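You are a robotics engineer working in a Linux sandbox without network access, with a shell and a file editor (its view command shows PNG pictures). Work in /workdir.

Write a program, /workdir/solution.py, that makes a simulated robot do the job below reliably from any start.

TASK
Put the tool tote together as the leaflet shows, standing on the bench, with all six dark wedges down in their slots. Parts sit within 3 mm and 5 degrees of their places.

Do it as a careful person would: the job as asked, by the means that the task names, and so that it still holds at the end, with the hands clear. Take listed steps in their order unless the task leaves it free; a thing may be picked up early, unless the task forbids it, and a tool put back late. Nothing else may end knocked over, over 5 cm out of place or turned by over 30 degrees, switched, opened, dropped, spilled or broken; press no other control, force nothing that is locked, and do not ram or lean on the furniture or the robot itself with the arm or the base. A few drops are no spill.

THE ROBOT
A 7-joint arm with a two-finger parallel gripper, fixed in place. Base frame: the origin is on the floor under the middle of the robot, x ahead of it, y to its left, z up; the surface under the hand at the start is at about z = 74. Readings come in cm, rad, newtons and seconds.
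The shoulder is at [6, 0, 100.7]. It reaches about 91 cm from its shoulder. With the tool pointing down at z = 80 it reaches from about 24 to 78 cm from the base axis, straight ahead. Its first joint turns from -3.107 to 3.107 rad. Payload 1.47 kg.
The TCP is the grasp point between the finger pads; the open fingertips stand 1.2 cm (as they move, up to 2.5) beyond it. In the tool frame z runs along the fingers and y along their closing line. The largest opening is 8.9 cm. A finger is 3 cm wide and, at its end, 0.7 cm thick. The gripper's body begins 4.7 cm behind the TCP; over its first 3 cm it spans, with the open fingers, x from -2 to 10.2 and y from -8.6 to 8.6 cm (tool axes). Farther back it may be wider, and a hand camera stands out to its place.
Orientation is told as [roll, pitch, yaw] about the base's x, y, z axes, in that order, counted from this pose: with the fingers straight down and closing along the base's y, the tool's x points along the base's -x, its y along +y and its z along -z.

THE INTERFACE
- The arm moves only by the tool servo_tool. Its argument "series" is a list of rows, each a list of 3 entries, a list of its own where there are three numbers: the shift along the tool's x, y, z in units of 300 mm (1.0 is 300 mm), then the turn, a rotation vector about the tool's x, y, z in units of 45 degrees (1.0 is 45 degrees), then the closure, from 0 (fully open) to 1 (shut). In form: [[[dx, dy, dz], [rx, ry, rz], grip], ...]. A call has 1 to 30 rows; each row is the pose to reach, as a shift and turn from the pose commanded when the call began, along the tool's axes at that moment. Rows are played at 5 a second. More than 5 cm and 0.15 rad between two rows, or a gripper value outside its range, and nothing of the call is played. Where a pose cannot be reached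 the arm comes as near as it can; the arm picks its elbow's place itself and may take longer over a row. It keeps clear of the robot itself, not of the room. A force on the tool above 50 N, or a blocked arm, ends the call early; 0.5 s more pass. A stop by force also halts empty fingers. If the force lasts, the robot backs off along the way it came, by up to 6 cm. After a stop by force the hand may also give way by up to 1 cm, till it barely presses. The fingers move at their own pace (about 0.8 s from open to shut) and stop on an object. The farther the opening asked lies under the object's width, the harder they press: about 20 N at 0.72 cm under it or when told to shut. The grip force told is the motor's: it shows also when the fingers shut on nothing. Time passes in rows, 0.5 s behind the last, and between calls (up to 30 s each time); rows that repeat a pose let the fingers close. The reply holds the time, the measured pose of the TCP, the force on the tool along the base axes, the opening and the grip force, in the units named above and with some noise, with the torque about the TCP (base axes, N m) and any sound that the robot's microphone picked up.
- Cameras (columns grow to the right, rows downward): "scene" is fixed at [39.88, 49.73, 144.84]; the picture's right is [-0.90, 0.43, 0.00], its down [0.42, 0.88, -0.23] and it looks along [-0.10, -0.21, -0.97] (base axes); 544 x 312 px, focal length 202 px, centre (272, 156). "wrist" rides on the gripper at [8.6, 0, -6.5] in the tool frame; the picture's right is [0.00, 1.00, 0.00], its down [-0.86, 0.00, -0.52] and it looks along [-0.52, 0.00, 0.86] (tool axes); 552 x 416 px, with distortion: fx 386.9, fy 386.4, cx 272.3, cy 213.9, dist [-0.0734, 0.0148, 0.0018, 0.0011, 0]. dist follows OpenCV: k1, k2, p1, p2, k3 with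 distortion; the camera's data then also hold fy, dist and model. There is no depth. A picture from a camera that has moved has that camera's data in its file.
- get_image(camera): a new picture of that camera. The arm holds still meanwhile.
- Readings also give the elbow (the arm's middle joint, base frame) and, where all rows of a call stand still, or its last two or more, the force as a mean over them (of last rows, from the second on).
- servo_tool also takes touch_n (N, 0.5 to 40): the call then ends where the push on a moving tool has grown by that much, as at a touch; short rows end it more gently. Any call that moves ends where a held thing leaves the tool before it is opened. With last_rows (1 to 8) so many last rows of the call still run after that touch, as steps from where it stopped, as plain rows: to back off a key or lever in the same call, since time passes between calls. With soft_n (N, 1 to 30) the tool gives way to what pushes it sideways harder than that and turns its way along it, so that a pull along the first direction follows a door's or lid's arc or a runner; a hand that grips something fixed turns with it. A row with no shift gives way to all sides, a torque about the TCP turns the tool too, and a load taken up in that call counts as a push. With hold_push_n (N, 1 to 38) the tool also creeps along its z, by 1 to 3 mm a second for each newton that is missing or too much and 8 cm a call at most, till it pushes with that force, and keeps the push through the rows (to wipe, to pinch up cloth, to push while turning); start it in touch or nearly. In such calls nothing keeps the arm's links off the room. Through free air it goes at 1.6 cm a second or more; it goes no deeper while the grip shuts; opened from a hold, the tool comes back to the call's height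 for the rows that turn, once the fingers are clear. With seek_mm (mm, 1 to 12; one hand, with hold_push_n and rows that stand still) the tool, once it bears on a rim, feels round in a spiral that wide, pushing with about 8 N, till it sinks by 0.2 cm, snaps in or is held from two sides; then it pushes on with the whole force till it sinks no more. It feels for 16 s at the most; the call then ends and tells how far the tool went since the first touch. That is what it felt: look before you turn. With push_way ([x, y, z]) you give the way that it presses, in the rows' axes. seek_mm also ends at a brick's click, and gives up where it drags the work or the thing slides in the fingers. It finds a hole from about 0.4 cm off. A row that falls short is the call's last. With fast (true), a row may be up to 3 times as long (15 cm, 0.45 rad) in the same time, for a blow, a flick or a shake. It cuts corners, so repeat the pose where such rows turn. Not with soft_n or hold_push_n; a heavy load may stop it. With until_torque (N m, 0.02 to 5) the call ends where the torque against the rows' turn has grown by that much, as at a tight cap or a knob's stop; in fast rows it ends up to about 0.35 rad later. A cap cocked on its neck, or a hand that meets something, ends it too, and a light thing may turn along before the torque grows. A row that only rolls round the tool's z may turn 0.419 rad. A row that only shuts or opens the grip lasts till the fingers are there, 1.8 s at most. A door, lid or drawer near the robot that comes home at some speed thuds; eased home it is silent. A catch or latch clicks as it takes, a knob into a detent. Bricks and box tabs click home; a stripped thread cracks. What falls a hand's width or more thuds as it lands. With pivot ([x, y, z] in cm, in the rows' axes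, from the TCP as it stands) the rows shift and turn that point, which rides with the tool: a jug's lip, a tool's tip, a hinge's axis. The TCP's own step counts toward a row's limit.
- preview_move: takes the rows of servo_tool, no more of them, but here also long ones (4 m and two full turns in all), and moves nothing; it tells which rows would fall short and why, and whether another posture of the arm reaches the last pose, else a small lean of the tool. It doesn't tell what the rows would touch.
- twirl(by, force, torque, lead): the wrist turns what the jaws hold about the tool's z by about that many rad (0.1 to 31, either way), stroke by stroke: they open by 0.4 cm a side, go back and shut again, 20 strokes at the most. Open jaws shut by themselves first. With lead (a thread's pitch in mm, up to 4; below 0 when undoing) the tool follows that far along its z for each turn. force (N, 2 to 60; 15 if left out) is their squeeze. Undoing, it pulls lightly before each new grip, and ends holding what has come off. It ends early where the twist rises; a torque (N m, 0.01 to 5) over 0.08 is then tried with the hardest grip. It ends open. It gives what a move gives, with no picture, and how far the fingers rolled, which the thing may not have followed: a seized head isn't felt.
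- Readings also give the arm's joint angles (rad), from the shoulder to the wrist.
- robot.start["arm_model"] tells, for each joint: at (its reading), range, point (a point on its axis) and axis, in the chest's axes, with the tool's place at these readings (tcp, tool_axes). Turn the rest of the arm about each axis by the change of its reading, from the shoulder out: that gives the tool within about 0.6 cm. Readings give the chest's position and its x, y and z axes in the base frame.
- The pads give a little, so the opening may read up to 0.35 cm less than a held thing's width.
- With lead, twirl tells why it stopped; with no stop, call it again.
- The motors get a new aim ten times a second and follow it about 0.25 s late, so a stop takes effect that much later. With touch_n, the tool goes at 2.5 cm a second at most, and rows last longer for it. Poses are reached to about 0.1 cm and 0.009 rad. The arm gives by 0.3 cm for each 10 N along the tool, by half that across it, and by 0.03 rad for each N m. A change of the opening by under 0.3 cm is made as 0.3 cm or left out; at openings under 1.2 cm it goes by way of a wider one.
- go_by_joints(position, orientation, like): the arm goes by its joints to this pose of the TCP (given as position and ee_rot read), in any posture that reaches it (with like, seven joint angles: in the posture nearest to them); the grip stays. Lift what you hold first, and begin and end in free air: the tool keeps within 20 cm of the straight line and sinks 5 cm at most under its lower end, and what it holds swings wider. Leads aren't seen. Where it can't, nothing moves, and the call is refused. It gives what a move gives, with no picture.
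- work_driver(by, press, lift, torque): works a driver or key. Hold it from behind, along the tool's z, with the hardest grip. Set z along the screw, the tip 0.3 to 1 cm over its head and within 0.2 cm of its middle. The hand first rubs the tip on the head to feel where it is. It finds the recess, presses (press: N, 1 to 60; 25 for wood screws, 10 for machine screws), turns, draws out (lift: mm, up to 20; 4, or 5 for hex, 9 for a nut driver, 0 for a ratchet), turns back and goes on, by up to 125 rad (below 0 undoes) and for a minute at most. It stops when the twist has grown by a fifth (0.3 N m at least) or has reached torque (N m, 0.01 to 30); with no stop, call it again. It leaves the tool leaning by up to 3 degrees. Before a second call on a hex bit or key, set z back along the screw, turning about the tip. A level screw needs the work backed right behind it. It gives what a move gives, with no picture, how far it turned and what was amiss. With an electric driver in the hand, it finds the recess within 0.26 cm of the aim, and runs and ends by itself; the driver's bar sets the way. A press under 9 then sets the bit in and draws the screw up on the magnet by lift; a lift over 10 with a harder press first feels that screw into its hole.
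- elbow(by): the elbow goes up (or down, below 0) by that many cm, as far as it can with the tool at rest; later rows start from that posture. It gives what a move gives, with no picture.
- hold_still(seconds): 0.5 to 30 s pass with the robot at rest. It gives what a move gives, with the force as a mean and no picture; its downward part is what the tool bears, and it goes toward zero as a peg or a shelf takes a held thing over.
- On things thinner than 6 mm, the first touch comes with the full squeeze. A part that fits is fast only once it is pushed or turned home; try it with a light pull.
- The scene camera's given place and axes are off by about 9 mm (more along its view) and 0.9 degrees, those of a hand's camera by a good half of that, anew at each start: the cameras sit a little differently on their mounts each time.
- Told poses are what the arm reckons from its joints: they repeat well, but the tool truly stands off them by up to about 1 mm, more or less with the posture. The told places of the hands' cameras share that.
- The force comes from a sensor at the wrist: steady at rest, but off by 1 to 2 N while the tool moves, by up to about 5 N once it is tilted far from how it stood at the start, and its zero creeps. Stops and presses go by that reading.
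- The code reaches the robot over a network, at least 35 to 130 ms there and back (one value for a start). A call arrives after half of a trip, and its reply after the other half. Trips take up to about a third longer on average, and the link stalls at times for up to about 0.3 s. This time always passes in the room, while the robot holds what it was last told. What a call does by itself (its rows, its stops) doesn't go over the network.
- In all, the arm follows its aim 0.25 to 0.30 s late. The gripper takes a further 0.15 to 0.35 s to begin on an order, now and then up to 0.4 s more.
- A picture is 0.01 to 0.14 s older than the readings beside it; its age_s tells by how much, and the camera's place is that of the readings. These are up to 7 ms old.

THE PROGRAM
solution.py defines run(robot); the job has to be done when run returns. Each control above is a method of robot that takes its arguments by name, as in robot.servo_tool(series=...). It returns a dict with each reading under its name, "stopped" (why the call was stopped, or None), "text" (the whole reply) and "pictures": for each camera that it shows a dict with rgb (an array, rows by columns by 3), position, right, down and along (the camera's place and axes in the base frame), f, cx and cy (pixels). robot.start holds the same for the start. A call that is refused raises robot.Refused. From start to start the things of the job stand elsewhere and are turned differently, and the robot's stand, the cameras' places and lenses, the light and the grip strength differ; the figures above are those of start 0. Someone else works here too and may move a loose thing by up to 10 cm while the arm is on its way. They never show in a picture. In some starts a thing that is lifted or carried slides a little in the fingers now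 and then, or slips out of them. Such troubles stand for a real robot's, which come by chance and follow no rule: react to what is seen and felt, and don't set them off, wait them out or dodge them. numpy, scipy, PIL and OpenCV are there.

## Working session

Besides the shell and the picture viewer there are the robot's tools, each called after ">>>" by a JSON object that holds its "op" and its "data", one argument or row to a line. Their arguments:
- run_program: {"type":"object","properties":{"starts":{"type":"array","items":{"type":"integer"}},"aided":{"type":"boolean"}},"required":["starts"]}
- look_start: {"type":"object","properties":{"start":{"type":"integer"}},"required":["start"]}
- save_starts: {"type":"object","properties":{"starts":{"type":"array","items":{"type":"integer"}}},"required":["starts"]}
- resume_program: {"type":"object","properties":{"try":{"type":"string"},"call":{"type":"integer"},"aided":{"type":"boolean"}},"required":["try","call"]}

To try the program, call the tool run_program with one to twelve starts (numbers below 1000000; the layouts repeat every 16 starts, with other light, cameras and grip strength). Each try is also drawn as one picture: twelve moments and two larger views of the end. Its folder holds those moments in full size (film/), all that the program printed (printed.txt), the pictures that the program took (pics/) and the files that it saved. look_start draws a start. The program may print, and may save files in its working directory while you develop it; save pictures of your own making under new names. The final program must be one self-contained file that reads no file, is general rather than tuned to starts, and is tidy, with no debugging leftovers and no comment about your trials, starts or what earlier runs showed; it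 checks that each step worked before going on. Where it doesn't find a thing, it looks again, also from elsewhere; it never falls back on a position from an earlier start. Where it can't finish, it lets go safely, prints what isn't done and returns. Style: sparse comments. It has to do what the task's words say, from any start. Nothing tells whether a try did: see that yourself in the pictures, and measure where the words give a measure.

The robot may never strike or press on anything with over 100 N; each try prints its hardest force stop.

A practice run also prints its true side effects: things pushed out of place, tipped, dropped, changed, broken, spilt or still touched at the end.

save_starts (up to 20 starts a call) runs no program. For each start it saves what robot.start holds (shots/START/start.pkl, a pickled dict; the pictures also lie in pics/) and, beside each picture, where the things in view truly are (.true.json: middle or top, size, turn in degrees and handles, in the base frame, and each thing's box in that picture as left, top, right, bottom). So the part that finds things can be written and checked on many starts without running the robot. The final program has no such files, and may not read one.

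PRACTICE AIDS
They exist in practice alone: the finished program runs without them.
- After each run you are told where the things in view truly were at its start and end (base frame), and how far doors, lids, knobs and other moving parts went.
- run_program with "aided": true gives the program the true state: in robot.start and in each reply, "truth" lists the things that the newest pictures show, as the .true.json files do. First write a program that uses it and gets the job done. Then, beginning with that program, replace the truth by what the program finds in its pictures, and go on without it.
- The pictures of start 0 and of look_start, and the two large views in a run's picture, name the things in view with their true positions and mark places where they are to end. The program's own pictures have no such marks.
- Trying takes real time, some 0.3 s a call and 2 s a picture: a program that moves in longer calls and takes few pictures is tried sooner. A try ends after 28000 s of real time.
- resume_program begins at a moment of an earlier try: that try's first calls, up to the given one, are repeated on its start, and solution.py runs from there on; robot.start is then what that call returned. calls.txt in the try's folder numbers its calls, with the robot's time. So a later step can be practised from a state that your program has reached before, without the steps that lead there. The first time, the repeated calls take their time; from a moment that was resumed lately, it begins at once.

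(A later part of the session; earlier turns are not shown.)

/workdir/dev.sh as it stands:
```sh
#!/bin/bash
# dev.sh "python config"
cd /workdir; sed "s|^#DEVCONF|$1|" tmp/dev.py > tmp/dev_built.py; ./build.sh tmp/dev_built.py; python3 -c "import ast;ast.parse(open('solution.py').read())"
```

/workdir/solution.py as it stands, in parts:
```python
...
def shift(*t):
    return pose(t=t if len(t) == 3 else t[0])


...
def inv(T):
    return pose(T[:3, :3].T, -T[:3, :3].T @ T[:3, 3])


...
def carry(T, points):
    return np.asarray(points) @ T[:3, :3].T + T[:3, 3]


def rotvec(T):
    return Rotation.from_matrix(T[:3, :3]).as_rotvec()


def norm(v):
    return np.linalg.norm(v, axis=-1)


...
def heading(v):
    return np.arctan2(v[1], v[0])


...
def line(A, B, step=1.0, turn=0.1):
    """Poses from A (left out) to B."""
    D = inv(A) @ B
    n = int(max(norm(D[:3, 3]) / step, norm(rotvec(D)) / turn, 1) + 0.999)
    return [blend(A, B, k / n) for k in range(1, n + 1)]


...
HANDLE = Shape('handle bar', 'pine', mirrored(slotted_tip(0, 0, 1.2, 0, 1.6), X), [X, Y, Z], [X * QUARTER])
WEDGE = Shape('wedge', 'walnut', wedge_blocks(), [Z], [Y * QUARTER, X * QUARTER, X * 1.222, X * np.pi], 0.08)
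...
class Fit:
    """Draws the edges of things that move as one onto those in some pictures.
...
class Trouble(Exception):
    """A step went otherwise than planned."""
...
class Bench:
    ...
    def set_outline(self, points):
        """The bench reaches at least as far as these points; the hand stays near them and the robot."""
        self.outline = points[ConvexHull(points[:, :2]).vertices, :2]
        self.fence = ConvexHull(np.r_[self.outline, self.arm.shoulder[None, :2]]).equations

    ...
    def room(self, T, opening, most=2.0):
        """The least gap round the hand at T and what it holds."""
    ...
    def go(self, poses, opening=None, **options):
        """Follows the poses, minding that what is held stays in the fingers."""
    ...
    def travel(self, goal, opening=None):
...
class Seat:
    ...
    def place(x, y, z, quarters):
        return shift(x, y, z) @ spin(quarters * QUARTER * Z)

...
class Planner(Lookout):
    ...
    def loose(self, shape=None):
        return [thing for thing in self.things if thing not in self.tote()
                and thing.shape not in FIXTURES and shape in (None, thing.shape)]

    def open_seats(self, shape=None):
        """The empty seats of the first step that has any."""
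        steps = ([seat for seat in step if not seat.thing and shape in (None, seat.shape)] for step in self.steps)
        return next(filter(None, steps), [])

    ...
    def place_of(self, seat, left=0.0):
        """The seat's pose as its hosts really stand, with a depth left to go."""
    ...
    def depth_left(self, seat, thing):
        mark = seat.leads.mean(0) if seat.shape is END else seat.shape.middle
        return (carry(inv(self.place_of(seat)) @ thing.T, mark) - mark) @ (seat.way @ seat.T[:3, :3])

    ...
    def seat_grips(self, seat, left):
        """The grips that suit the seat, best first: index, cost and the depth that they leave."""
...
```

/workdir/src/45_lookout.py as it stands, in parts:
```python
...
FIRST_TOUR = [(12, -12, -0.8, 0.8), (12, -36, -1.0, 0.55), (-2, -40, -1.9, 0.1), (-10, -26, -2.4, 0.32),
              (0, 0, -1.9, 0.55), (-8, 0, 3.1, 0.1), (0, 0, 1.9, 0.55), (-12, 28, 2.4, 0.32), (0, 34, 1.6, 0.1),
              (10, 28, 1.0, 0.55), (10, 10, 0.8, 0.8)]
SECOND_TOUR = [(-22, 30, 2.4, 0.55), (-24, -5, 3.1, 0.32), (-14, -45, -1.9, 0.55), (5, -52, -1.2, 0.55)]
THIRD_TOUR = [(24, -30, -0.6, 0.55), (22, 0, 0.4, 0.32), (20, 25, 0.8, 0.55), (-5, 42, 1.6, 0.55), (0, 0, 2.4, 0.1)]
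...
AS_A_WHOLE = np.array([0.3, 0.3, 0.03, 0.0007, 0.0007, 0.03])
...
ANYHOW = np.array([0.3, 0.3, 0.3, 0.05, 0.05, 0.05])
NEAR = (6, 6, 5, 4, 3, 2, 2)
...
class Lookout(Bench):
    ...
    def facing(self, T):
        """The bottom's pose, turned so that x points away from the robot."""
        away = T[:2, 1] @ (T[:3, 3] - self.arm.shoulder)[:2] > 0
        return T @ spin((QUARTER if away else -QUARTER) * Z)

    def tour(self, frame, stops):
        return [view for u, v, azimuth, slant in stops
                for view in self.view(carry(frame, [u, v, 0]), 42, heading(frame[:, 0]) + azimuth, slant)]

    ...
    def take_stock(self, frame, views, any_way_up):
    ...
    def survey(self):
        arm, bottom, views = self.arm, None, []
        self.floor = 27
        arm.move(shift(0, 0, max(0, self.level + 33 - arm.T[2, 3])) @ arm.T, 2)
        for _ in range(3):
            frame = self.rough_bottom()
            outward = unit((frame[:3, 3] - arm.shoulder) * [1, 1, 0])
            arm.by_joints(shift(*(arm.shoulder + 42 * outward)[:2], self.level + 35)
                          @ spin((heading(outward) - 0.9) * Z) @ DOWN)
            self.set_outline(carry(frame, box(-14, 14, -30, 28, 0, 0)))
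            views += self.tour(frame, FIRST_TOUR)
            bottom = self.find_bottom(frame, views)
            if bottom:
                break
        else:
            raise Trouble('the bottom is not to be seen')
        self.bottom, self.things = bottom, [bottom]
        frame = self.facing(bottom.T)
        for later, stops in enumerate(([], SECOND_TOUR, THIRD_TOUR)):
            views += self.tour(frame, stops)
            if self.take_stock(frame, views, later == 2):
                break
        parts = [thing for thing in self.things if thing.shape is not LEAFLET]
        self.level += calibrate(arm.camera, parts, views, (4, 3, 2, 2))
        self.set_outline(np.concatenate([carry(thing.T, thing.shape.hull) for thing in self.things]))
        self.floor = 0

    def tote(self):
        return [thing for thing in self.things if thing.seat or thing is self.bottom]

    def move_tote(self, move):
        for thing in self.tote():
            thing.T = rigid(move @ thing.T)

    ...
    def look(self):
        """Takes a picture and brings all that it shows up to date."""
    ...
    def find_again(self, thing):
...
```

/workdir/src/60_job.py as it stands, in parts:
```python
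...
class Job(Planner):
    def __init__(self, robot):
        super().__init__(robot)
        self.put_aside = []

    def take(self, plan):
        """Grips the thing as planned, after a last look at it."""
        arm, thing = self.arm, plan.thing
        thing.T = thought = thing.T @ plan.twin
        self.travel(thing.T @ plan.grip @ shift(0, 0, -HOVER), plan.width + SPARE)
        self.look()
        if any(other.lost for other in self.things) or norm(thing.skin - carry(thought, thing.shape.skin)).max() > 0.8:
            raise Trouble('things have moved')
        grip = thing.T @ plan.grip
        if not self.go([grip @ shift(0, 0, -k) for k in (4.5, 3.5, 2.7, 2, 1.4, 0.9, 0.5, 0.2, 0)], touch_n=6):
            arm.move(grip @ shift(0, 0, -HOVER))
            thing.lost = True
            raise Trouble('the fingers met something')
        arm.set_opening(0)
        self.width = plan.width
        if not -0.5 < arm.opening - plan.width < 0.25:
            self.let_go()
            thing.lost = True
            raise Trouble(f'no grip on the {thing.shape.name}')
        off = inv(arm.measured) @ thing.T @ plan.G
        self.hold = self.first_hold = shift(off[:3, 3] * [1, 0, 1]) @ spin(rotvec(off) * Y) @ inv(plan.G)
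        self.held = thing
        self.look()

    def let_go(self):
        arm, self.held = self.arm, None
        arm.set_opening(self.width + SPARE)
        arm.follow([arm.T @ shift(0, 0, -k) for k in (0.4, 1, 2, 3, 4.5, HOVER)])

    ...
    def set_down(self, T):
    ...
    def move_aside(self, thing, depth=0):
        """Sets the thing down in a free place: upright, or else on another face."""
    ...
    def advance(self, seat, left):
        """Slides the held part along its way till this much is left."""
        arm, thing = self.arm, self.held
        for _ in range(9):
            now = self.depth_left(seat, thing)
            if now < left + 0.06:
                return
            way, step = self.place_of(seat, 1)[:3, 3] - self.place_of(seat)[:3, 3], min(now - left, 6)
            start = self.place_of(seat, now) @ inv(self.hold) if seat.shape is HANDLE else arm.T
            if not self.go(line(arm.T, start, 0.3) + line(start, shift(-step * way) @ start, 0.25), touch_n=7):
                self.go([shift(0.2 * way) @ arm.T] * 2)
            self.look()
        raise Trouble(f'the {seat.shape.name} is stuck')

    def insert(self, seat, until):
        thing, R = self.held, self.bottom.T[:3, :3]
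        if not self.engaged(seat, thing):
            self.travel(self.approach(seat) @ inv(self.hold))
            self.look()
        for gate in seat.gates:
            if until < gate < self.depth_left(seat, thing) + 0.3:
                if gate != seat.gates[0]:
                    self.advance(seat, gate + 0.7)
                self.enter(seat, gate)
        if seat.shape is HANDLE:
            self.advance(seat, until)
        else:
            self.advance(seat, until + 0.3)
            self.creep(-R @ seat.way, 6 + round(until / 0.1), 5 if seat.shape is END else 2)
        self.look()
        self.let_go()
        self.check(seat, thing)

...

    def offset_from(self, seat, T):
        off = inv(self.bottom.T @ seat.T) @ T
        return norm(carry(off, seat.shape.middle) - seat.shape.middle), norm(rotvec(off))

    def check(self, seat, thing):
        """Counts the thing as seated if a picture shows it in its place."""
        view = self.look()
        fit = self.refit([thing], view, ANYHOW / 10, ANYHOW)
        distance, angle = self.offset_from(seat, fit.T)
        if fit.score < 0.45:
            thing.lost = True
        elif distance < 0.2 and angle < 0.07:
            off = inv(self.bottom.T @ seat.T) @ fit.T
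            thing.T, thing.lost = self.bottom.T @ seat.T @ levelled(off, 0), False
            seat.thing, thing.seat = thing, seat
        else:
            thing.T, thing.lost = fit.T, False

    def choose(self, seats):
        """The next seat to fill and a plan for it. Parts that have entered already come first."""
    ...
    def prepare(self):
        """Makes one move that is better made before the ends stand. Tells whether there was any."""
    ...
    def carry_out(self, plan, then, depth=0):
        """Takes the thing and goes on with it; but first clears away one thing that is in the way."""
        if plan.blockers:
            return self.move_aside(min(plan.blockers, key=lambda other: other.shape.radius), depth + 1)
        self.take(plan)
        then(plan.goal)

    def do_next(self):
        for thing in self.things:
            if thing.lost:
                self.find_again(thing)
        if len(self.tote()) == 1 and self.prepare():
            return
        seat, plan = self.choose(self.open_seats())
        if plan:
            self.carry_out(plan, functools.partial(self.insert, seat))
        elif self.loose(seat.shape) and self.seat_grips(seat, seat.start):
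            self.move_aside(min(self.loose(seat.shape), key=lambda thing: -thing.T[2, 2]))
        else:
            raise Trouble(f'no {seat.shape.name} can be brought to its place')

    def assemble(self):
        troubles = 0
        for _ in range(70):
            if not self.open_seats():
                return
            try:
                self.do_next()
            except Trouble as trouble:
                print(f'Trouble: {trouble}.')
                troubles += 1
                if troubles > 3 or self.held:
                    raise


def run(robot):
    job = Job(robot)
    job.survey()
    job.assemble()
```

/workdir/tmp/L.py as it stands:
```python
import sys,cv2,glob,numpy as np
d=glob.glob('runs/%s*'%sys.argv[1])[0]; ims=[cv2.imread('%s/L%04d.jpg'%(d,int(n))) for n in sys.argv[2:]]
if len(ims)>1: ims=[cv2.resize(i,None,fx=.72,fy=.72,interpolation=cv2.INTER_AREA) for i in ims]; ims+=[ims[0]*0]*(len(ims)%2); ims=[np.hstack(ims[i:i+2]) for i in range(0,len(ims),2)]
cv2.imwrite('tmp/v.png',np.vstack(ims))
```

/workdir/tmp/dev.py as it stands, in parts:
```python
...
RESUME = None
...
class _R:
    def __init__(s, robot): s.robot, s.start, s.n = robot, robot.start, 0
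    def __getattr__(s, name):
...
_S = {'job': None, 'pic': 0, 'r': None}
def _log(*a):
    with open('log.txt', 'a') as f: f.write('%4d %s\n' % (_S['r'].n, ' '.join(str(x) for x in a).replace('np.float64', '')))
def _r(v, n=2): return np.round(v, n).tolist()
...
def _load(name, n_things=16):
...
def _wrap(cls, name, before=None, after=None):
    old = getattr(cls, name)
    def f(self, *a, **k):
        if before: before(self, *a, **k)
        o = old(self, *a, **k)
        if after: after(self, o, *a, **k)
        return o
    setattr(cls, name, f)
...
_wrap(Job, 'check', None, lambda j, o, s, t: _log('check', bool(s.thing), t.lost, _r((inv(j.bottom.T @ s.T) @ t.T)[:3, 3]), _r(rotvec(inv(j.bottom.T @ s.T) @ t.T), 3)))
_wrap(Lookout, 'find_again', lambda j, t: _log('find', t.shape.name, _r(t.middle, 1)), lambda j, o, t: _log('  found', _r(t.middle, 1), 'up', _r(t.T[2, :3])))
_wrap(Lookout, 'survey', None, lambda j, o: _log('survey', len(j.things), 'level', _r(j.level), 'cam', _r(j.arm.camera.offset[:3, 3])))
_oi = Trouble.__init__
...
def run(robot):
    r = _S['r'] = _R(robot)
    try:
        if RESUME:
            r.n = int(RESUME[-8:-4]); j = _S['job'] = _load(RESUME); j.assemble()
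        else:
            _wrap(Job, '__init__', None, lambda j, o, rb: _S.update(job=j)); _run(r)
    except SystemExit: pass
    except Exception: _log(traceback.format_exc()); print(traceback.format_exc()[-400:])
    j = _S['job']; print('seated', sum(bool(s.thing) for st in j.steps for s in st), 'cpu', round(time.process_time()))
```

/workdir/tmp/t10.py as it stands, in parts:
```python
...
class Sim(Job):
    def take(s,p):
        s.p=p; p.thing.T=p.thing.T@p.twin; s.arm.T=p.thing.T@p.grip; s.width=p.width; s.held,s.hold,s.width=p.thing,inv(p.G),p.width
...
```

```bash
cd /workdir && python3 - <<'E'
def sub(f,a,b,n=1):
    s=open(f).read(); assert s.count(a)>=1,(f,a); open(f,'w').write(s.replace(a,b) if n==0 else s.replace(a,b,n))
J='src/60_job.py'
sub(J,"        self.put_aside = []\n","        self.put_aside, self.origin, self.target = [], None, None\n")
sub(J,"        self.held = thing\n        self.look()\n","        self.held, self.origin = thing, thing.T\n        self.look()\n")
sub(J,"""        arm, thing = self.arm, self.held
        for _ in range(9):
            now = self.depth_left(seat, thing)
            if now < left + 0.06:
                return
            way, step = self.place_of(seat, 1)[:3, 3] - self.place_of(seat)[:3, 3], min(now - left, 6)
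            start = self.place_of(seat, now) @ inv(self.hold) if seat.shape is HANDLE else arm.T
            if not self.go(line(arm.T, start, 0.3) + line(start, shift(-step * way) @ start, 0.25), touch_n=7):
                self.go([shift(0.2 * way) @ arm.T] * 2)
            self.look()
        raise Trouble(f'the {seat.shape.name} is stuck')
""","""        arm, thing, stride, snags = self.arm, self.held, 2.0, 0
        now = self.depth_left(seat, thing)
        while now > left + 0.1:
            if snags > 3 or self.bottom.lost:
                raise Trouble(f'the {seat.shape.name} is stuck')
            way, step = self.place_of(seat, 1)[:3, 3] - self.place_of(seat)[:3, 3], min(now - left, stride)
            start = self.place_of(seat, now) @ inv(self.hold) if seat.shape is HANDLE or snags else arm.T
            if not self.go(line(arm.T, start, 0.3) + line(start, shift(-step * way) @ start, 0.25), touch_n=7):
                self.go([shift(0.2 * way) @ arm.T] * 2)
            self.look()
            before, now = now, self.depth_left(seat, thing)
            stride, snags = (5.0, snags) if before - now > 0.6 * step else (1.0, snags + 1)

    def press(self, seat, grip):
        \"\"\"Pushes a wedge down with the shut fingertips.\"\"\"
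        over = shift(2.8 * Z) @ grip
        self.travel(over @ shift(0, 0, -1.5), 0)
        self.go(line(self.arm.T, over, 0.3) + line(over, shift(0.4 * Z) @ grip, 0.15), touch_n=8)
        self.go(line(self.arm.T, over) + line(over, over @ shift(0, 0, -4)), 4.0)
""")
sub(J,"""        thing, R = self.held, self.bottom.T[:3, :3]
        if not self.engaged""","""        thing, R, self.target = self.held, self.bottom.T[:3, :3], seat
        if not self.engaged""")
sub(J,"""        self.let_go()
        self.check(seat, thing)

    def engaged""","""        self.let_go()
        self.check(seat, thing)
        if seat.shape is WEDGE and not seat.thing and self.engaged(seat, thing):
            self.press(seat, self.place_of(seat) @ inv(self.hold))
            self.check(seat, thing)

    def engaged""")
s=open(J).read(); s=s[:s.index('    def do_next(self):')]+'''    def do_next(self):
        for thing in self.things:
            if thing.lost:
                self.find_again(thing)
        if not self.loose(self.open_seats()[0].shape):
            self.find_missing()
        if len(self.tote()) == 1 and self.prepare():
            return
        seat, plan = self.choose(self.open_seats())
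        if plan:
            self.carry_out(plan, functools.partial(self.insert, seat))
        elif self.loose(seat.shape) and self.seat_grips(seat, seat.start):
            self.move_aside(min(self.loose(seat.shape), key=lambda thing: -thing.T[2, 2]))
        else:
            raise Trouble(f'no {seat.shape.name} can be brought to its place')

    def free_hand(self):
        """Leaves what is held in its seat if it has entered, else where it was taken from."""
        thing, seat = self.held, self.target
        if thing is self.bottom:
            self.let_go()
        elif thing and seat and seat.shape is thing.shape and self.engaged(seat, thing):
            self.let_go()
            self.check(seat, thing)
        elif thing:
            self.set_down(self.origin)

    def inspect(self):
        """Looks the tote over from several sides, and reopens the seats whose parts are not in place."""
        frame = self.facing(self.bottom.T)
        views = [view for v, azimuth in ((-9, 0.9), (-9, -1.9), (9, -0.9), (9, 1.9))
                 for view in self.view(carry(frame, (0, v, 19)), 24, heading(frame[:, 0]) + azimuth)]
        self.move_tote(Fit(self.tote(), views, self.things, AS_A_WHOLE, spans=NEAR).move)
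        for thing in self.tote():
            fit = Fit([thing], views, self.things, ANYHOW / 3, spans=NEAR)
            if thing.seat and fit.count > 25 and (fit.score < 0.3 or not self.in_place(thing.seat, fit.T)):
                thing.T, thing.lost = fit.T, fit.score < 0.3
                thing.seat.thing = thing.seat = None

    def assemble(self):
        most = idle = 0
        while self.open_seats() and idle < 16:
            try:
                self.free_hand()
                self.do_next()
                if not self.open_seats():
                    self.inspect()
            except Trouble as trouble:
                print(f'Trying again: {trouble}.')
            most, idle = (len(self.tote()), 0) if len(self.tote()) > most else (most, idle + 1)

    def stand_clear(self):
        self.free_hand()
        T = self.arm.T
        raised = self.raised(T, self.level + 32, self.arm.opening, min(self.room(T, self.arm.opening), 0.7) - 0.15)
        if raised:
            self.go(line(T, raised[0], 1.5), touch_n=12)


def run(robot):
    job = Job(robot)
    for steps in (job.survey, job.assemble), (job.stand_clear,):
        try:
            for step in steps:
                step()
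        except (Trouble, robot.Refused) as trouble:
            print(f'Stopped: {trouble}.')
    missing = [seat.shape.name for step in job.steps for seat in step if not seat.thing]
    print('Not in place: ' + ', '.join(missing) if missing else 'The tote is assembled.')
'''
open(J,'w').write(s)
sub(J,"""    def offset_from(self, seat, T):
        off = inv(self.bottom.T @ seat.T) @ T
        return norm(carry(off, seat.shape.middle) - seat.shape.middle), norm(rotvec(off))
""","""    def in_place(self, seat, T):
        off = inv(self.bottom.T @ seat.T) @ T
        return norm(carry(off, seat.shape.middle) - seat.shape.middle) < 0.22 and norm(rotvec(off)) < 0.08
""")
sub(J,"        distance, angle = self.offset_from(seat, fit.T)\n","")
sub(J,"elif distance < 0.2 and angle < 0.07:","elif self.in_place(seat, fit.T):")
L='src/45_lookout.py'
sub(L,"""        self.set_outline(np.concatenate([carry(thing.T, thing.shape.hull) for thing in self.things]))
        self.floor = 0
""","""        self.fence_in()

    def fence_in(self):
        self.set_outline(np.concatenate([carry(thing.T, thing.shape.hull) for thing in self.things]))
        self.floor = 0

    def find_missing(self):
        frame, self.floor = self.facing(self.bottom.T), 18
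        views = self.tour(frame, THIRD_TOUR + SECOND_TOUR[::-1] + FIRST_TOUR)
        self.take_stock(frame, views, False) or self.take_stock(frame, views, True)
        self.fence_in()
""")
D='tmp/dev.py'
sub(D,"j = _S['job'] = _load(RESUME); j.assemble()","j = _S['job'] = _load(RESUME); j.assemble(); j.stand_clear()")
sub(D,"def __init__(s, robot): s.robot, s.start, s.n = robot, robot.start, 0","def __init__(s, robot): s.robot, s.start, s.n, s.Refused = robot, robot.start, 0, robot.Refused")
sub(D,"_wrap(Lookout, 'find_again'","""_wrap(Job, 'press', lambda j, *a: _log('press'))
_wrap(Job, 'set_down', lambda j, *a: _log('set_down'))
_wrap(Job, 'advance', lambda j, s, l: _log('advance', _r(l)))
_wrap(Job, 'inspect', lambda j: _log('inspect'), lambda j, o: _log('  inspected', len(j.tote())))
_wrap(Lookout, 'find_again'""")
sub(D,"_wrap(Lookout, 'survey', None, lambda j, o: _log('survey', len(j.things)","_wrap(Lookout, 'survey', None, lambda j, o: _log('survey', len(j.things)")
E
sed -i 's/def take(s,p):/def inspect(s): pass\n    def take(s,p):/' tmp/t10.py
./dev.sh "" && python3 tmp/t10.py 12 && grep -n "thing.seat.thing = thing.seat" solution.py
```

```text
12 10 MOVE handle bar t0.0; end; end; wed; wed; wed; wed; sid; sid; div; div; han 20.8; han 4.6; han; wed; wed
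1662:                thing.seat.thing = thing.seat = None
```

>>> {"op": "run_program", "data": {
  "starts": [12,11]
}}

```text
start 12: the program ran to its end; ended at 2755 s after 1001 calls; force stops 0; side effects: none; picture: runs/020_start12/film.png
truly, at the start (base frame, cm): tote bottom middle [44.9, 37.1, 76.0], turned 123.0 degrees; tote end middle [25.6, 51.9, 82.2], turned -51.0 degrees; tote end middle [55.5, 13.3, 82.2], turned 125.0 degrees; grooved side middle [21.8, 54.9, 76.7], turned 45.0 degrees; grooved side middle [64.1, 10.9, 76.7], turned 43.0 degrees; tote divider middle [21.8, 64.0, 76.0], turned -135.0 degrees; tote divider middle [74.2, 2.4, 76.0], turned 180.0 degrees; handle bar middle [34.0, 30.9, 74.8], turned -52.0 degrees; tusk wedge middle [14.3, 38.6, 76.1], turned -133.0 degrees; tusk wedge middle [24.0, 17.5, 76.1], turned 175.0 degrees; tusk wedge middle [44.4, 15.3, 76.1], turned 126.0 degrees; tusk wedge middle [45.0, 1.4, 76.1], turned 143.0 degrees; tusk wedge middle [66.3, 19.5, 76.1], turned -77.0 degrees; tusk wedge middle [51.0, 0.6, 76.1], turned -144.0 degrees; key stand middle [29.1, 19.2, 75.4], turned -45.0 degrees
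truly, at the end (base frame, cm): tote bottom middle [45.1, 36.9, 76.0], turned 124.0 degrees; tote end middle [39.2, 45.8, 82.2], turned -56.0 degrees; tote end middle [51.0, 27.9, 82.2], turned 124.0 degrees; grooved side middle [21.8, 54.9, 76.7], turned 45.0 degrees; grooved side middle [64.1, 10.9, 76.7], turned 43.0 degrees; tote divider middle [21.8, 64.0, 76.0], turned -135.0 degrees; tote divider middle [74.2, 2.4, 76.0], turned 180.0 degrees; handle bar middle [31.1, 29.2, 74.8], turned -45.0 degrees; tusk wedge middle [14.3, 38.6, 76.1], turned -133.0 degrees; tusk wedge middle [24.0, 17.5, 76.1], turned 175.0 degrees; tusk wedge middle [45.0, 1.4, 76.1], turned 143.0 degrees; tusk wedge middle [66.3, 19.5, 76.1], turned -77.0 degrees
Trying again: a wedge is not to be seen.
Trying again: a wedge is not to be seen.
Trying again: a wedge is not to be seen.
Trying again: a wedge is not to be seen.
Trying again: a wedge is not to be seen.
Trying again: a wedge is not to be seen.
Trying again: a wedge is not to be seen.
Trying again: a wedge is not to be seen.
Trying again: a wedge is not to be seen.
Trying again: a wedge is not to be seen.
Trying again: a wedge is not to be seen.
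Trying again: a wedge is not to be seen.
Trying again: a wedge is not to be seen.
Trying again: a wedge is not to be seen.
Trying again: a wedge is not to be seen.
Not in place: wedge, wedge, wedge, wedge, side, side, divider, divider, handle bar, wedge, wedge
seated 2 cpu 412

start 11: the program ran to its end; ended at 2518 s after 980 calls; force stops 0; side effects: none; picture: runs/020_start11/film.png
truly, at the start (base frame, cm): tote bottom middle [41.5, 33.1, 76.0], turned -48.0 degrees; tote end middle [32.5, 58.5, 82.2], turned -51.0 degrees; tote end middle [58.9, 22.2, 82.2], turned 121.0 degrees; grooved side middle [27.2, 61.8, 76.7], turned 44.0 degrees; grooved side middle [66.1, 15.3, 76.7], turned 56.0 degrees; tote divider middle [16.8, 41.3, 76.0], turned 2.0 degrees; tote divider middle [79.0, 8.4, 76.0], turned 115.0 degrees; handle bar middle [34.3, 24.9, 74.8], turned -43.0 degrees; tusk wedge middle [25.8, 16.3, 76.1], turned 106.0 degrees; tusk wedge middle [45.9, 49.2, 76.1], turned 161.0 degrees; tusk wedge middle [47.8, 12.0, 76.1], turned 39.0 degrees; tusk wedge middle [42.2, 45.1, 76.1], turned -154.0 degrees; tusk wedge middle [50.9, 7.7, 76.1], turned -90.0 degrees; tusk wedge middle [21.8, 20.3, 76.1], turned 82.0 degrees; key stand middle [29.1, 19.2, 75.4], turned -45.0 degrees
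truly, at the end (base frame, cm): tote bottom middle [41.5, 33.1, 76.0], turned -48.0 degrees; tote end middle [34.2, 41.1, 82.2], turned -48.0 degrees; tote end middle [48.7, 25.2, 82.2], turned 132.0 degrees; grooved side middle [27.2, 61.8, 76.7], turned 44.0 degrees; grooved side middle [66.1, 15.3, 76.7], turned 56.0 degrees; tote divider middle [16.8, 41.3, 76.0], turned 2.0 degrees; tote divider middle [79.0, 8.4, 76.0], turned 115.0 degrees; handle bar middle [32.3, 24.3, 74.8], turned -45.0 degrees; tusk wedge middle [25.8, 16.3, 76.1], turned 106.0 degrees; tusk wedge middle [45.9, 49.2, 76.1], turned 161.0 degrees; tusk wedge middle [21.8, 48.3, 76.1], turned -165.0 degrees; tusk wedge middle [50.9, 7.7, 76.1], turned -90.0 degrees; tusk wedge middle [21.8, 20.3, 76.1], turned 82.0 degrees
Trying again: the fingers met something.
Trying again: a wedge is not to be seen.
Trying again: a wedge is not to be seen.
Trying again: a wedge is not to be seen.
Trying again: a wedge is not to be seen.
Trying again: a wedge is not to be seen.
Trying again: a wedge is not to be seen.
Trying again: a wedge is not to be seen.
Trying again: a wedge is not to be seen.
Trying again: a wedge is not to be seen.
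Trying again: a wedge is not to be seen.
Trying again: a wedge is not to be seen.
Trying again: a wedge is not to be seen.
Trying again: a wedge is not to be seen.
Trying again: a wedge is not to be seen.
Not in place: wedge, wedge, wedge, wedge, side, side, divider, divider, handle bar, wedge, wedge
seated 2 cpu 324
```

```bash
cd /workdir && grep -v "^ *[0-9]* *creep" runs/020_start12/log.txt | cut -c1-230 | head -90
```

```text
  31 survey 16 level 73.85 cam [0.3, 0.31, 0.24]
  31 == next end done 0 clock 88.8 cpu 34
  31 take handle bar [34.1, 30.9, 74.7] G [-0.0, 0.0, 2.6] tilt 0.0 w 2.4 goal [31.2, 29.2, 73.8]
  34 look  tote 0.53/43 [45.0, 37.15, 73.85] 
  37 look held 0.90/124 d[0.18, 0.01, 0.1] r[-0.0, -0.0, -0.001] tote 0.00/0 [45.0, 37.15, 73.85] 
  37   opening 2.41
  37 set_down
  39 look held 0.87/124 d[0.18, 0.01, 0.09] r[-0.0, -0.0, -0.001] tote 0.00/0 [45.0, 37.15, 73.85] 
  51 look  tote 0.46/8 [45.0, 37.15, 73.85] 
  51 == next end done 0 clock 129.1 cpu 39
  51 take end [25.7, 51.9, 82.1] G [0.0, 0.0, 16.65] tilt 0.0 w 1.4 goal 0.0
  54 look  tote 0.86/46 [45.0, 37.15, 73.85] 
  57 look held 0.83/370 d[0.03, 0.02, -0.05] r[0.001, -0.0, 0.001] tote 0.75/44 [45.0, 37.15, 73.85] 
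  57   opening 1.39
  60 look held 0.72/371 d[0.02, 0.02, -0.04] r[0.0, -0.0, 0.001] left 5.89 miss [[-0.0, 0.3, 4.6], [0.0, 0.3, 4.7]] rot [0.001, 0.002, -0.0] tote 0.92/115 [44.99, 37.11, 73.83] 
  60 align 4.0 (0, 0)
  65 look held 0.74/346 d[0.02, 0.02, -0.04] r[0.0, -0.0, 0.001] left 4.39 miss [[-0.1, -0.4, 0.8], [0.1, -0.4, 0.7]] rot [-0.002, 0.001, -0.004] tote 0.91/111 [45.0, 37.1, 73.82] 
  70 look held 0.74/344 d[0.02, 0.0, -0.04] r[-0.007, -0.0, 0.001] left 4.18 miss [[0.1, 0.2, 1.0], [-0.1, 0.2, 0.9]] rot [-0.002, 0.01, 0.005] tote 0.91/111 [44.97, 37.07, 73.82] 
  74 look held 0.75/344 d[0.02, 0.0, -0.04] r[-0.006, 0.0, 0.001] left 4.34 miss [[-0.0, 0.2, 0.5], [0.0, 0.2, 0.4]] rot [-0.002, -0.004, -0.0] tote 0.93/111 [44.97, 37.09, 73.84] 
  78 look held 0.75/343 d[0.02, 0.0, -0.04] r[-0.008, 0.0, 0.001] left 4.28 miss [[0.1, 0.5, 0.6], [-0.1, 0.5, 0.6]] rot [0.001, -0.002, 0.004] tote 0.91/111 [44.99, 37.1, 73.82] 
  83 look held 0.75/343 d[0.02, 0.0, -0.04] r[-0.007, 0.001, 0.001] left 4.23 miss [[0.0, -0.1, 0.5], [-0.0, -0.1, 0.4]] rot [-0.001, 0.001, 0.002] tote 0.93/110 [44.97, 37.08, 73.82] 
  95 look held 0.74/283 d[0.01, 0.03, -0.05] r[0.009, 0.002, -0.0] left 3.67 miss [[0.1, -0.3, 0.7], [-0.1, -0.3, 0.6]] rot [-0.002, -0.022, 0.005] tote 0.89/101 [44.96, 37.1, 73.83] 
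  95 advance 0.3
  97 look held 0.78/273 d[0.01, 0.04, -0.05] r[0.011, 0.002, -0.001] left 1.79 miss [[0.1, -0.5, 0.7], [-0.1, -0.5, 0.5]] rot [-0.002, -0.027, 0.004] tote 0.88/84 [44.96, 37.07, 73.84] 
  99 look held 0.76/259 d[0.01, 0.04, -0.06] r[0.009, 0.003, -0.002] left 0.15 miss [[0.1, -0.5, 0.7], [-0.1, -0.5, 0.6]] rot [-0.003, -0.02, 0.003] tote 0.92/115 [45.04, 36.99, 73.83] 
 107 look held 0.78/259 d[0.01, 0.03, -0.06] r[0.009, 0.003, -0.001] left 0.02 miss [[-0.1, -0.4, 0.5], [0.1, -0.4, 0.3]] rot [-0.003, -0.021, -0.002] tote 0.92/113 [45.32, 36.67, 73.84] 
 110 look  tote 0.85/118 [45.33, 36.63, 73.82] 
 110 check True False [-0.13, 0.04, 0.0] [-0.0, 0.0, -0.002]
 110 == next end done 1 clock 217.4 cpu 47
 110 take end [55.6, 13.2, 82.1] G [0.0, 0.0, 16.65] tilt 0.0 w 1.4 goal 0.0
 113 look  tote 0.82/59 [45.31, 36.62, 73.85] 
 116 look held 0.90/374 d[-0.01, 0.01, -0.03] r[-0.002, 0.002, 0.0] tote 0.65/35 [45.31, 36.62, 73.85] 
 116   opening 1.39
 119 look held 0.91/375 d[-0.01, 0.01, -0.04] r[-0.002, 0.002, -0.0] left 5.78 miss [[-0.1, 0.6, 5.0], [0.1, 0.6, 4.9]] rot [0.002, 0.003, 0.003] tote 0.90/111 [45.31, 36.65, 73.85] 
 119 align 4.0 (0, 0)
 124 look held 0.92/366 d[-0.01, 0.01, -0.03] r[-0.001, 0.002, -0.001] left 4.21 miss [[0.0, 0.4, 0.7], [-0.0, 0.4, 0.6]] rot [0.002, 0.0, -0.001] tote 0.91/95 [45.33, 36.62, 73.84] 
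 129 look held 0.90/366 d[-0.0, 0.02, -0.02] r[0.004, -0.001, -0.001] left 4.20 miss [[-0.0, -0.8, 0.4], [0.0, -0.8, 0.6]] rot [-0.002, -0.004, 0.001] tote 0.91/96 [45.3, 36.65, 73.83] 
 133 look held 0.90/365 d[-0.01, 0.03, -0.02] r[0.006, -0.001, -0.001] left 4.20 miss [[-0.1, -0.0, 0.3], [0.1, -0.0, 0.5]] rot [-0.004, -0.005, 0.003] tote 0.88/96 [45.32, 36.63, 73.84] 
 145 look held 0.90/369 d[0.0, 0.01, -0.04] r[0.002, -0.002, -0.001] left 3.30 miss [[-0.1, -0.7, 0.5], [0.1, -0.7, 0.7]] rot [-0.003, -0.0, 0.003] tote 0.91/84 [45.32, 36.61, 73.84] 
 145 advance 0.3
 147 look held 0.88/338 d[-0.01, -0.01, -0.02] r[-0.005, -0.001, 0.001] left 1.33 miss [[-0.1, -0.1, 0.2], [0.1, -0.1, 0.3]] rot [-0.003, 0.007, 0.002] tote 0.89/115 [45.3, 36.63, 73.83] 
 149 look held 0.88/341 d[-0.01, -0.0, -0.03] r[-0.006, -0.001, 0.001] left 0.31 miss [[-0.0, 0.0, 0.2], [0.0, 0.0, 0.4]] rot [-0.004, 0.007, 0.001] tote 0.84/114 [45.3, 36.6, 73.84] 
 157 look held 0.87/341 d[-0.01, -0.0, -0.03] r[-0.007, -0.001, 0.001] left 0.03 miss [[0.1, -0.0, 0.3], [-0.1, -0.0, 0.5]] rot [-0.004, 0.01, -0.003] tote 0.88/117 [45.13, 36.83, 73.84] 
 160 look  tote 0.90/117 [45.14, 36.86, 73.84] 
 160 check True False [-0.15, -0.05, 0.0] [0.0, 0.0, 0.006]
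 160 == next wedge done 2 clock 291.7 cpu 53
 160 take wedge [44.4, 15.3, 75.9] G [1.66, 0.0, 4.77] tilt 0.26 w 2.4 goal 0.7
 163 look  tote 0.51/29 [45.14, 36.86, 73.85] 
 166 look held 0.72/69 d[0.05, 0.0, -0.06] r[-0.0, -0.0, 0.0] tote 0.34/5 [45.14, 36.86, 73.85] 
 166   opening 2.41
 169 look held 0.68/69 d[0.05, 0.0, -0.07] r[-0.0, -0.002, -0.0] left 2.95 miss [[-15.4, 1.1, 0.0]] rot [0.001, 0.001, -0.009] tote 0.85/142 [44.98, 36.8, 73.87] 
 169 align 2.2 (0, 0)
 171 look held 0.58/43 d[0.09, 0.01, -0.07] r[-0.001, -0.001, -0.0] left 2.49 miss [[0.3, 0.3, 0.0]] rot [-0.004, 0.005, 0.005] tote 0.79/179 [45.02, 36.84, 73.86] 
 180 look held 0.64/44 d[0.07, 0.0, -0.08] r[-0.0, -0.002, 0.0] left 1.75 miss [[0.3, 0.5, 0.0]] rot [-0.005, 0.004, 0.007] tote 0.84/179 [45.05, 36.81, 73.91] 
 180 advance 1.0
 182 look held 0.69/21 d[0.08, 0.0, -0.07] r[-0.0, -0.002, 0.0] left 0.96 miss [[0.1, 0.0, 0.0]] rot [-0.006, 0.003, 0.012] tote 0.85/159 [45.08, 36.82, 73.87] 
 186 look held 0.53/37 d[0.07, -0.01, -0.07] r[0.0, -0.002, 0.0] left 0.93 miss [[0.2, -0.2, 0.0]] rot [-0.003, -0.002, 0.012] tote 0.85/163 [45.09, 36.84, 73.89] 
 189 look  tote 0.91/186 [45.11, 36.82, 73.88] ['wedge']
 189 check False True [-0.04, 0.02, 0.95] [0.003, 0.001, 0.012]
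 189 press
 191   ! servo_tool stopped in row 15: the force on the tool changed by as much as was asked; the commanded pose now lies on the row's line, as far along as the tool got []
 193 look  tote 0.90/194 [45.09, 36.81, 73.86] ['wedge']
 193 check False True [-0.04, 0.05, 0.97] [0.003, 0.002, 0.012]
 193 == next wedge done 2 clock 344.8 cpu 59
 193 find wedge [49.7, 25.4, 78.7]
 242 TROUBLE a wedge is not to be seen
 242 == next wedge done 2 clock 471.0 cpu 81
 242 find wedge [49.7, 25.4, 78.7]
 294 TROUBLE a wedge is not to be seen
 294 == next wedge done 2 clock 622.6 cpu 101
 294 find wedge [49.7, 25.4, 78.7]
 349 TROUBLE a wedge is not to be seen
 349 == next wedge done 2 clock 787.0 cpu 126
 349 find wedge [49.7, 25.4, 78.7]
 400 TROUBLE a wedge is not to be seen
 400 == next wedge done 2 clock 937.9 cpu 143
 400 find wedge [49.7, 25.4, 78.7]
 455 TROUBLE a wedge is not to be seen
 455 == next wedge done 2 clock 1103.2 cpu 166
 455 find wedge [49.7, 25.4, 78.7]
 515 TROUBLE a wedge is not to be seen
 515 == next wedge done 2 clock 1278.5 cpu 186
 515 find wedge [49.7, 25.4, 78.7]
 566 TROUBLE a wedge is not to be seen
 566 == next wedge done 2 clock 1422.3 cpu 202
 566 find wedge [49.7, 25.4, 78.7]
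 622 TROUBLE a wedge is not to be seen
 622 == next wedge done 2 clock 1587.0 cpu 222
 622 find wedge [49.7, 25.4, 78.7]
 677 TROUBLE a wedge is not to be seen
```

```bash
cd /workdir && python3 tmp/L.py 020_start12 182 186 189 193; grep creep runs/020_start12/log.txt | tail -3 | cut -c1-250; grep -n "" runs/020_start11/log.txt | grep -v creep | sed -n '40,75p' | cut -d: -f2- | cut -c1-220
```

```text
 156   creep True steps 6 of 6 F [0.1, 0.4, 0.3, 0.4, 1.1, 1.6, 1.3] [0.2, 0.3, 0.1, 0.4, 1.2, 1.7, 0.9]
 179   creep True steps 7 of 7 F [0.2, 0.3, 0.2, 0.2, 0.1, 0.3, -0.0, 0.0] [0.2, 0.1, 0.1, 0.1, -0.0, 0.2, -0.1, -0.1]
 185   creep False steps 2 of 13 F [0.2, 2.1, 3.9] [0.2, 1.9, 4.2]
 154 check True False [-0.1, -0.03, 0.0] [-0.0, 0.0, 0.001]
 154 == next end done 1 clock 281.9 cpu 50
 154 take end [32.5, 58.5, 82.1] G [0.0, 0.0, 16.65] tilt 0.0 w 1.4 goal 0.0
 157 look  tote 0.87/71 [41.23, 33.33, 73.91] 
 160 look held 0.84/307 d[0.05, -0.02, -0.11] r[-0.007, 0.006, 0.002] tote 0.88/62 [41.23, 33.35, 73.91] 
 160   opening 1.41
 163 look held 0.92/307 d[0.06, -0.02, -0.12] r[-0.008, 0.006, 0.001] left 5.92 miss [[0.1, 1.6, 4.5], [-0.1, 1.6, 4.9]] rot [0.008, -0.002, 0.005] tote 0.88/110 [41.23, 33.36, 73.9] 
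 163 align 4.0 (0, 0)
 168 look held 0.89/293 d[0.06, -0.02, -0.12] r[-0.007, 0.006, 0.002] left 4.38 miss [[0.2, 0.3, 0.3], [-0.2, 0.3, 0.3]] rot [-0.0, 0.001, 0.006] tote 0.89/104 [41.25, 33.36, 73.89] 
 173 look held 0.85/294 d[0.06, -0.02, -0.12] r[-0.008, 0.006, 0.001] left 4.26 miss [[-0.1, -0.5, 0.3], [0.1, -0.5, 0.3]] rot [-0.0, -0.0, -0.002] tote 0.89/104 [41.21, 33.36, 73.9] 
 178 look held 0.85/294 d[0.06, -0.02, -0.12] r[-0.008, 0.005, 0.002] left 4.27 miss [[-0.0, 0.5, 0.4], [0.0, 0.5, 0.4]] rot [0.001, 0.0, -0.001] tote 0.91/105 [41.19, 33.35, 73.9] 
 184 look held 0.86/294 d[0.05, -0.02, -0.12] r[-0.008, 0.007, 0.002] left 4.30 miss [[-0.1, 0.2, 0.3], [0.1, 0.2, 0.3]] rot [-0.0, 0.0, -0.003] tote 0.91/104 [41.19, 33.34, 73.9] 
 189 look held 0.85/293 d[0.05, -0.02, -0.12] r[-0.009, 0.005, 0.001] left 4.25 miss [[0.0, 0.3, 0.4], [-0.0, 0.3, 0.4]] rot [0.001, 0.001, 0.0] tote 0.92/105 [41.19, 33.35, 73.9] 
 194 look held 0.85/294 d[0.05, -0.02, -0.12] r[-0.009, 0.005, 0.001] left 4.26 miss [[0.0, 0.4, 0.4], [-0.0, 0.4, 0.5]] rot [0.001, 0.0, 0.001] tote 0.92/105 [41.19, 33.34, 73.9] 
 199 look held 0.86/295 d[0.04, -0.02, -0.13] r[-0.009, 0.006, 0.001] left 4.25 miss [[0.0, -0.0, 0.4], [-0.0, -0.0, 0.5]] rot [0.001, 0.002, 0.002] tote 0.88/104 [41.22, 33.35, 73.89] 
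 212 look held 0.90/295 d[0.04, 0.02, -0.14] r[0.006, 0.009, 0.001] left 3.40 miss [[-0.0, -0.3, 0.4], [0.0, -0.3, 0.4]] rot [-0.001, -0.017, -0.0] tote 0.89/93 [41.19, 33.34, 73.9] 
 212 advance 0.3
 214 look held 0.84/267 d[0.04, 0.02, -0.15] r[0.011, 0.009, -0.0] left 1.56 miss [[-0.0, -0.2, 0.6], [0.0, -0.2, 0.6]] rot [-0.001, -0.025, -0.0] tote 0.88/92 [41.21, 33.31, 73.9] 
 216 look held 0.86/267 d[0.05, 0.02, -0.15] r[0.01, 0.009, -0.0] left 0.20 miss [[-0.0, -0.3, 0.4], [0.0, -0.3, 0.4]] rot [-0.0, -0.02, -0.001] tote 0.90/121 [41.26, 33.27, 73.91] 
 224 look held 0.85/267 d[0.05, 0.02, -0.15] r[0.009, 0.009, -0.0] left -0.02 miss [[0.1, -0.3, 0.3], [-0.1, -0.3, 0.3]] rot [-0.0, -0.022, 0.002] tote 0.84/122 [41.43, 33.11, 73.9] 
 227 look  tote 0.87/131 [41.47, 33.03, 73.89] 
 227 check True False [-0.12, 0.05, 0.0] [-0.0, 0.0, -0.003]
 227 == next wedge done 2 clock 389.8 cpu 58
 227 take wedge [47.7, 12.0, 76.0] G [1.66, 0.0, 4.77] tilt 0.26 w 2.4 goal 0.7
 230 look  tote 0.87/94 [41.54, 33.14, 73.9] 
 233 look held 0.87/39 d[-0.05, -0.01, 0.04] r[0.0, 0.002, 0.0] tote 0.60/27 [41.54, 33.14, 73.91] 
 233   opening 2.41
 237 look held 0.53/39 d[-0.06, -0.0, 0.03] r[-0.0, 0.001, 0.0] left 2.98 miss [[-15.4, 0.2, 0.0]] rot [0.001, 0.001, -0.01] tote 0.90/162 [41.39, 33.07, 73.93] 
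 237 align 2.2 (0, 0)
 239 look held 0.54/40 d[-0.02, 0.01, -0.03] r[-0.001, 0.012, 0.0] left 2.48 miss [[-0.4, -0.0, 0.0]] rot [0.004, 0.01, 0.009] tote 0.89/206 [41.43, 33.08, 73.9] 
 248 look held 0.42/30 d[-0.06, 0.0, 0.02] r[-0.0, 0.0, -0.0] left 1.77 miss [[0.7, -0.1, 0.0]] rot [0.002, -0.002, 0.008] tote 0.92/195 [41.43, 33.06, 73.9] 
 248 advance 1.0
 250 look held 0.32/21 d[-0.06, 0.0, 0.02] r[-0.0, 0.0, -0.0] left 0.97 miss [[0.8, -0.1, 0.0]] rot [0.003, -0.002, 0.008] tote 0.90/165 [41.44, 33.06, 73.91] 
 255 look held 0.28/32 d[-0.06, 0.0, 0.02] r[-0.0, 0.0, -0.0] left 0.78 miss [[0.7, -0.1, 0.0]] rot [0.001, -0.004, 0.008] tote 0.89/159 [41.44, 33.08, 73.89] 
 258 look  tote 0.90/176 [41.44, 33.07, 73.91] 
 258 check False False [0.23, -0.0, 0.24] [-0.007, 0.029, 0.012]
```

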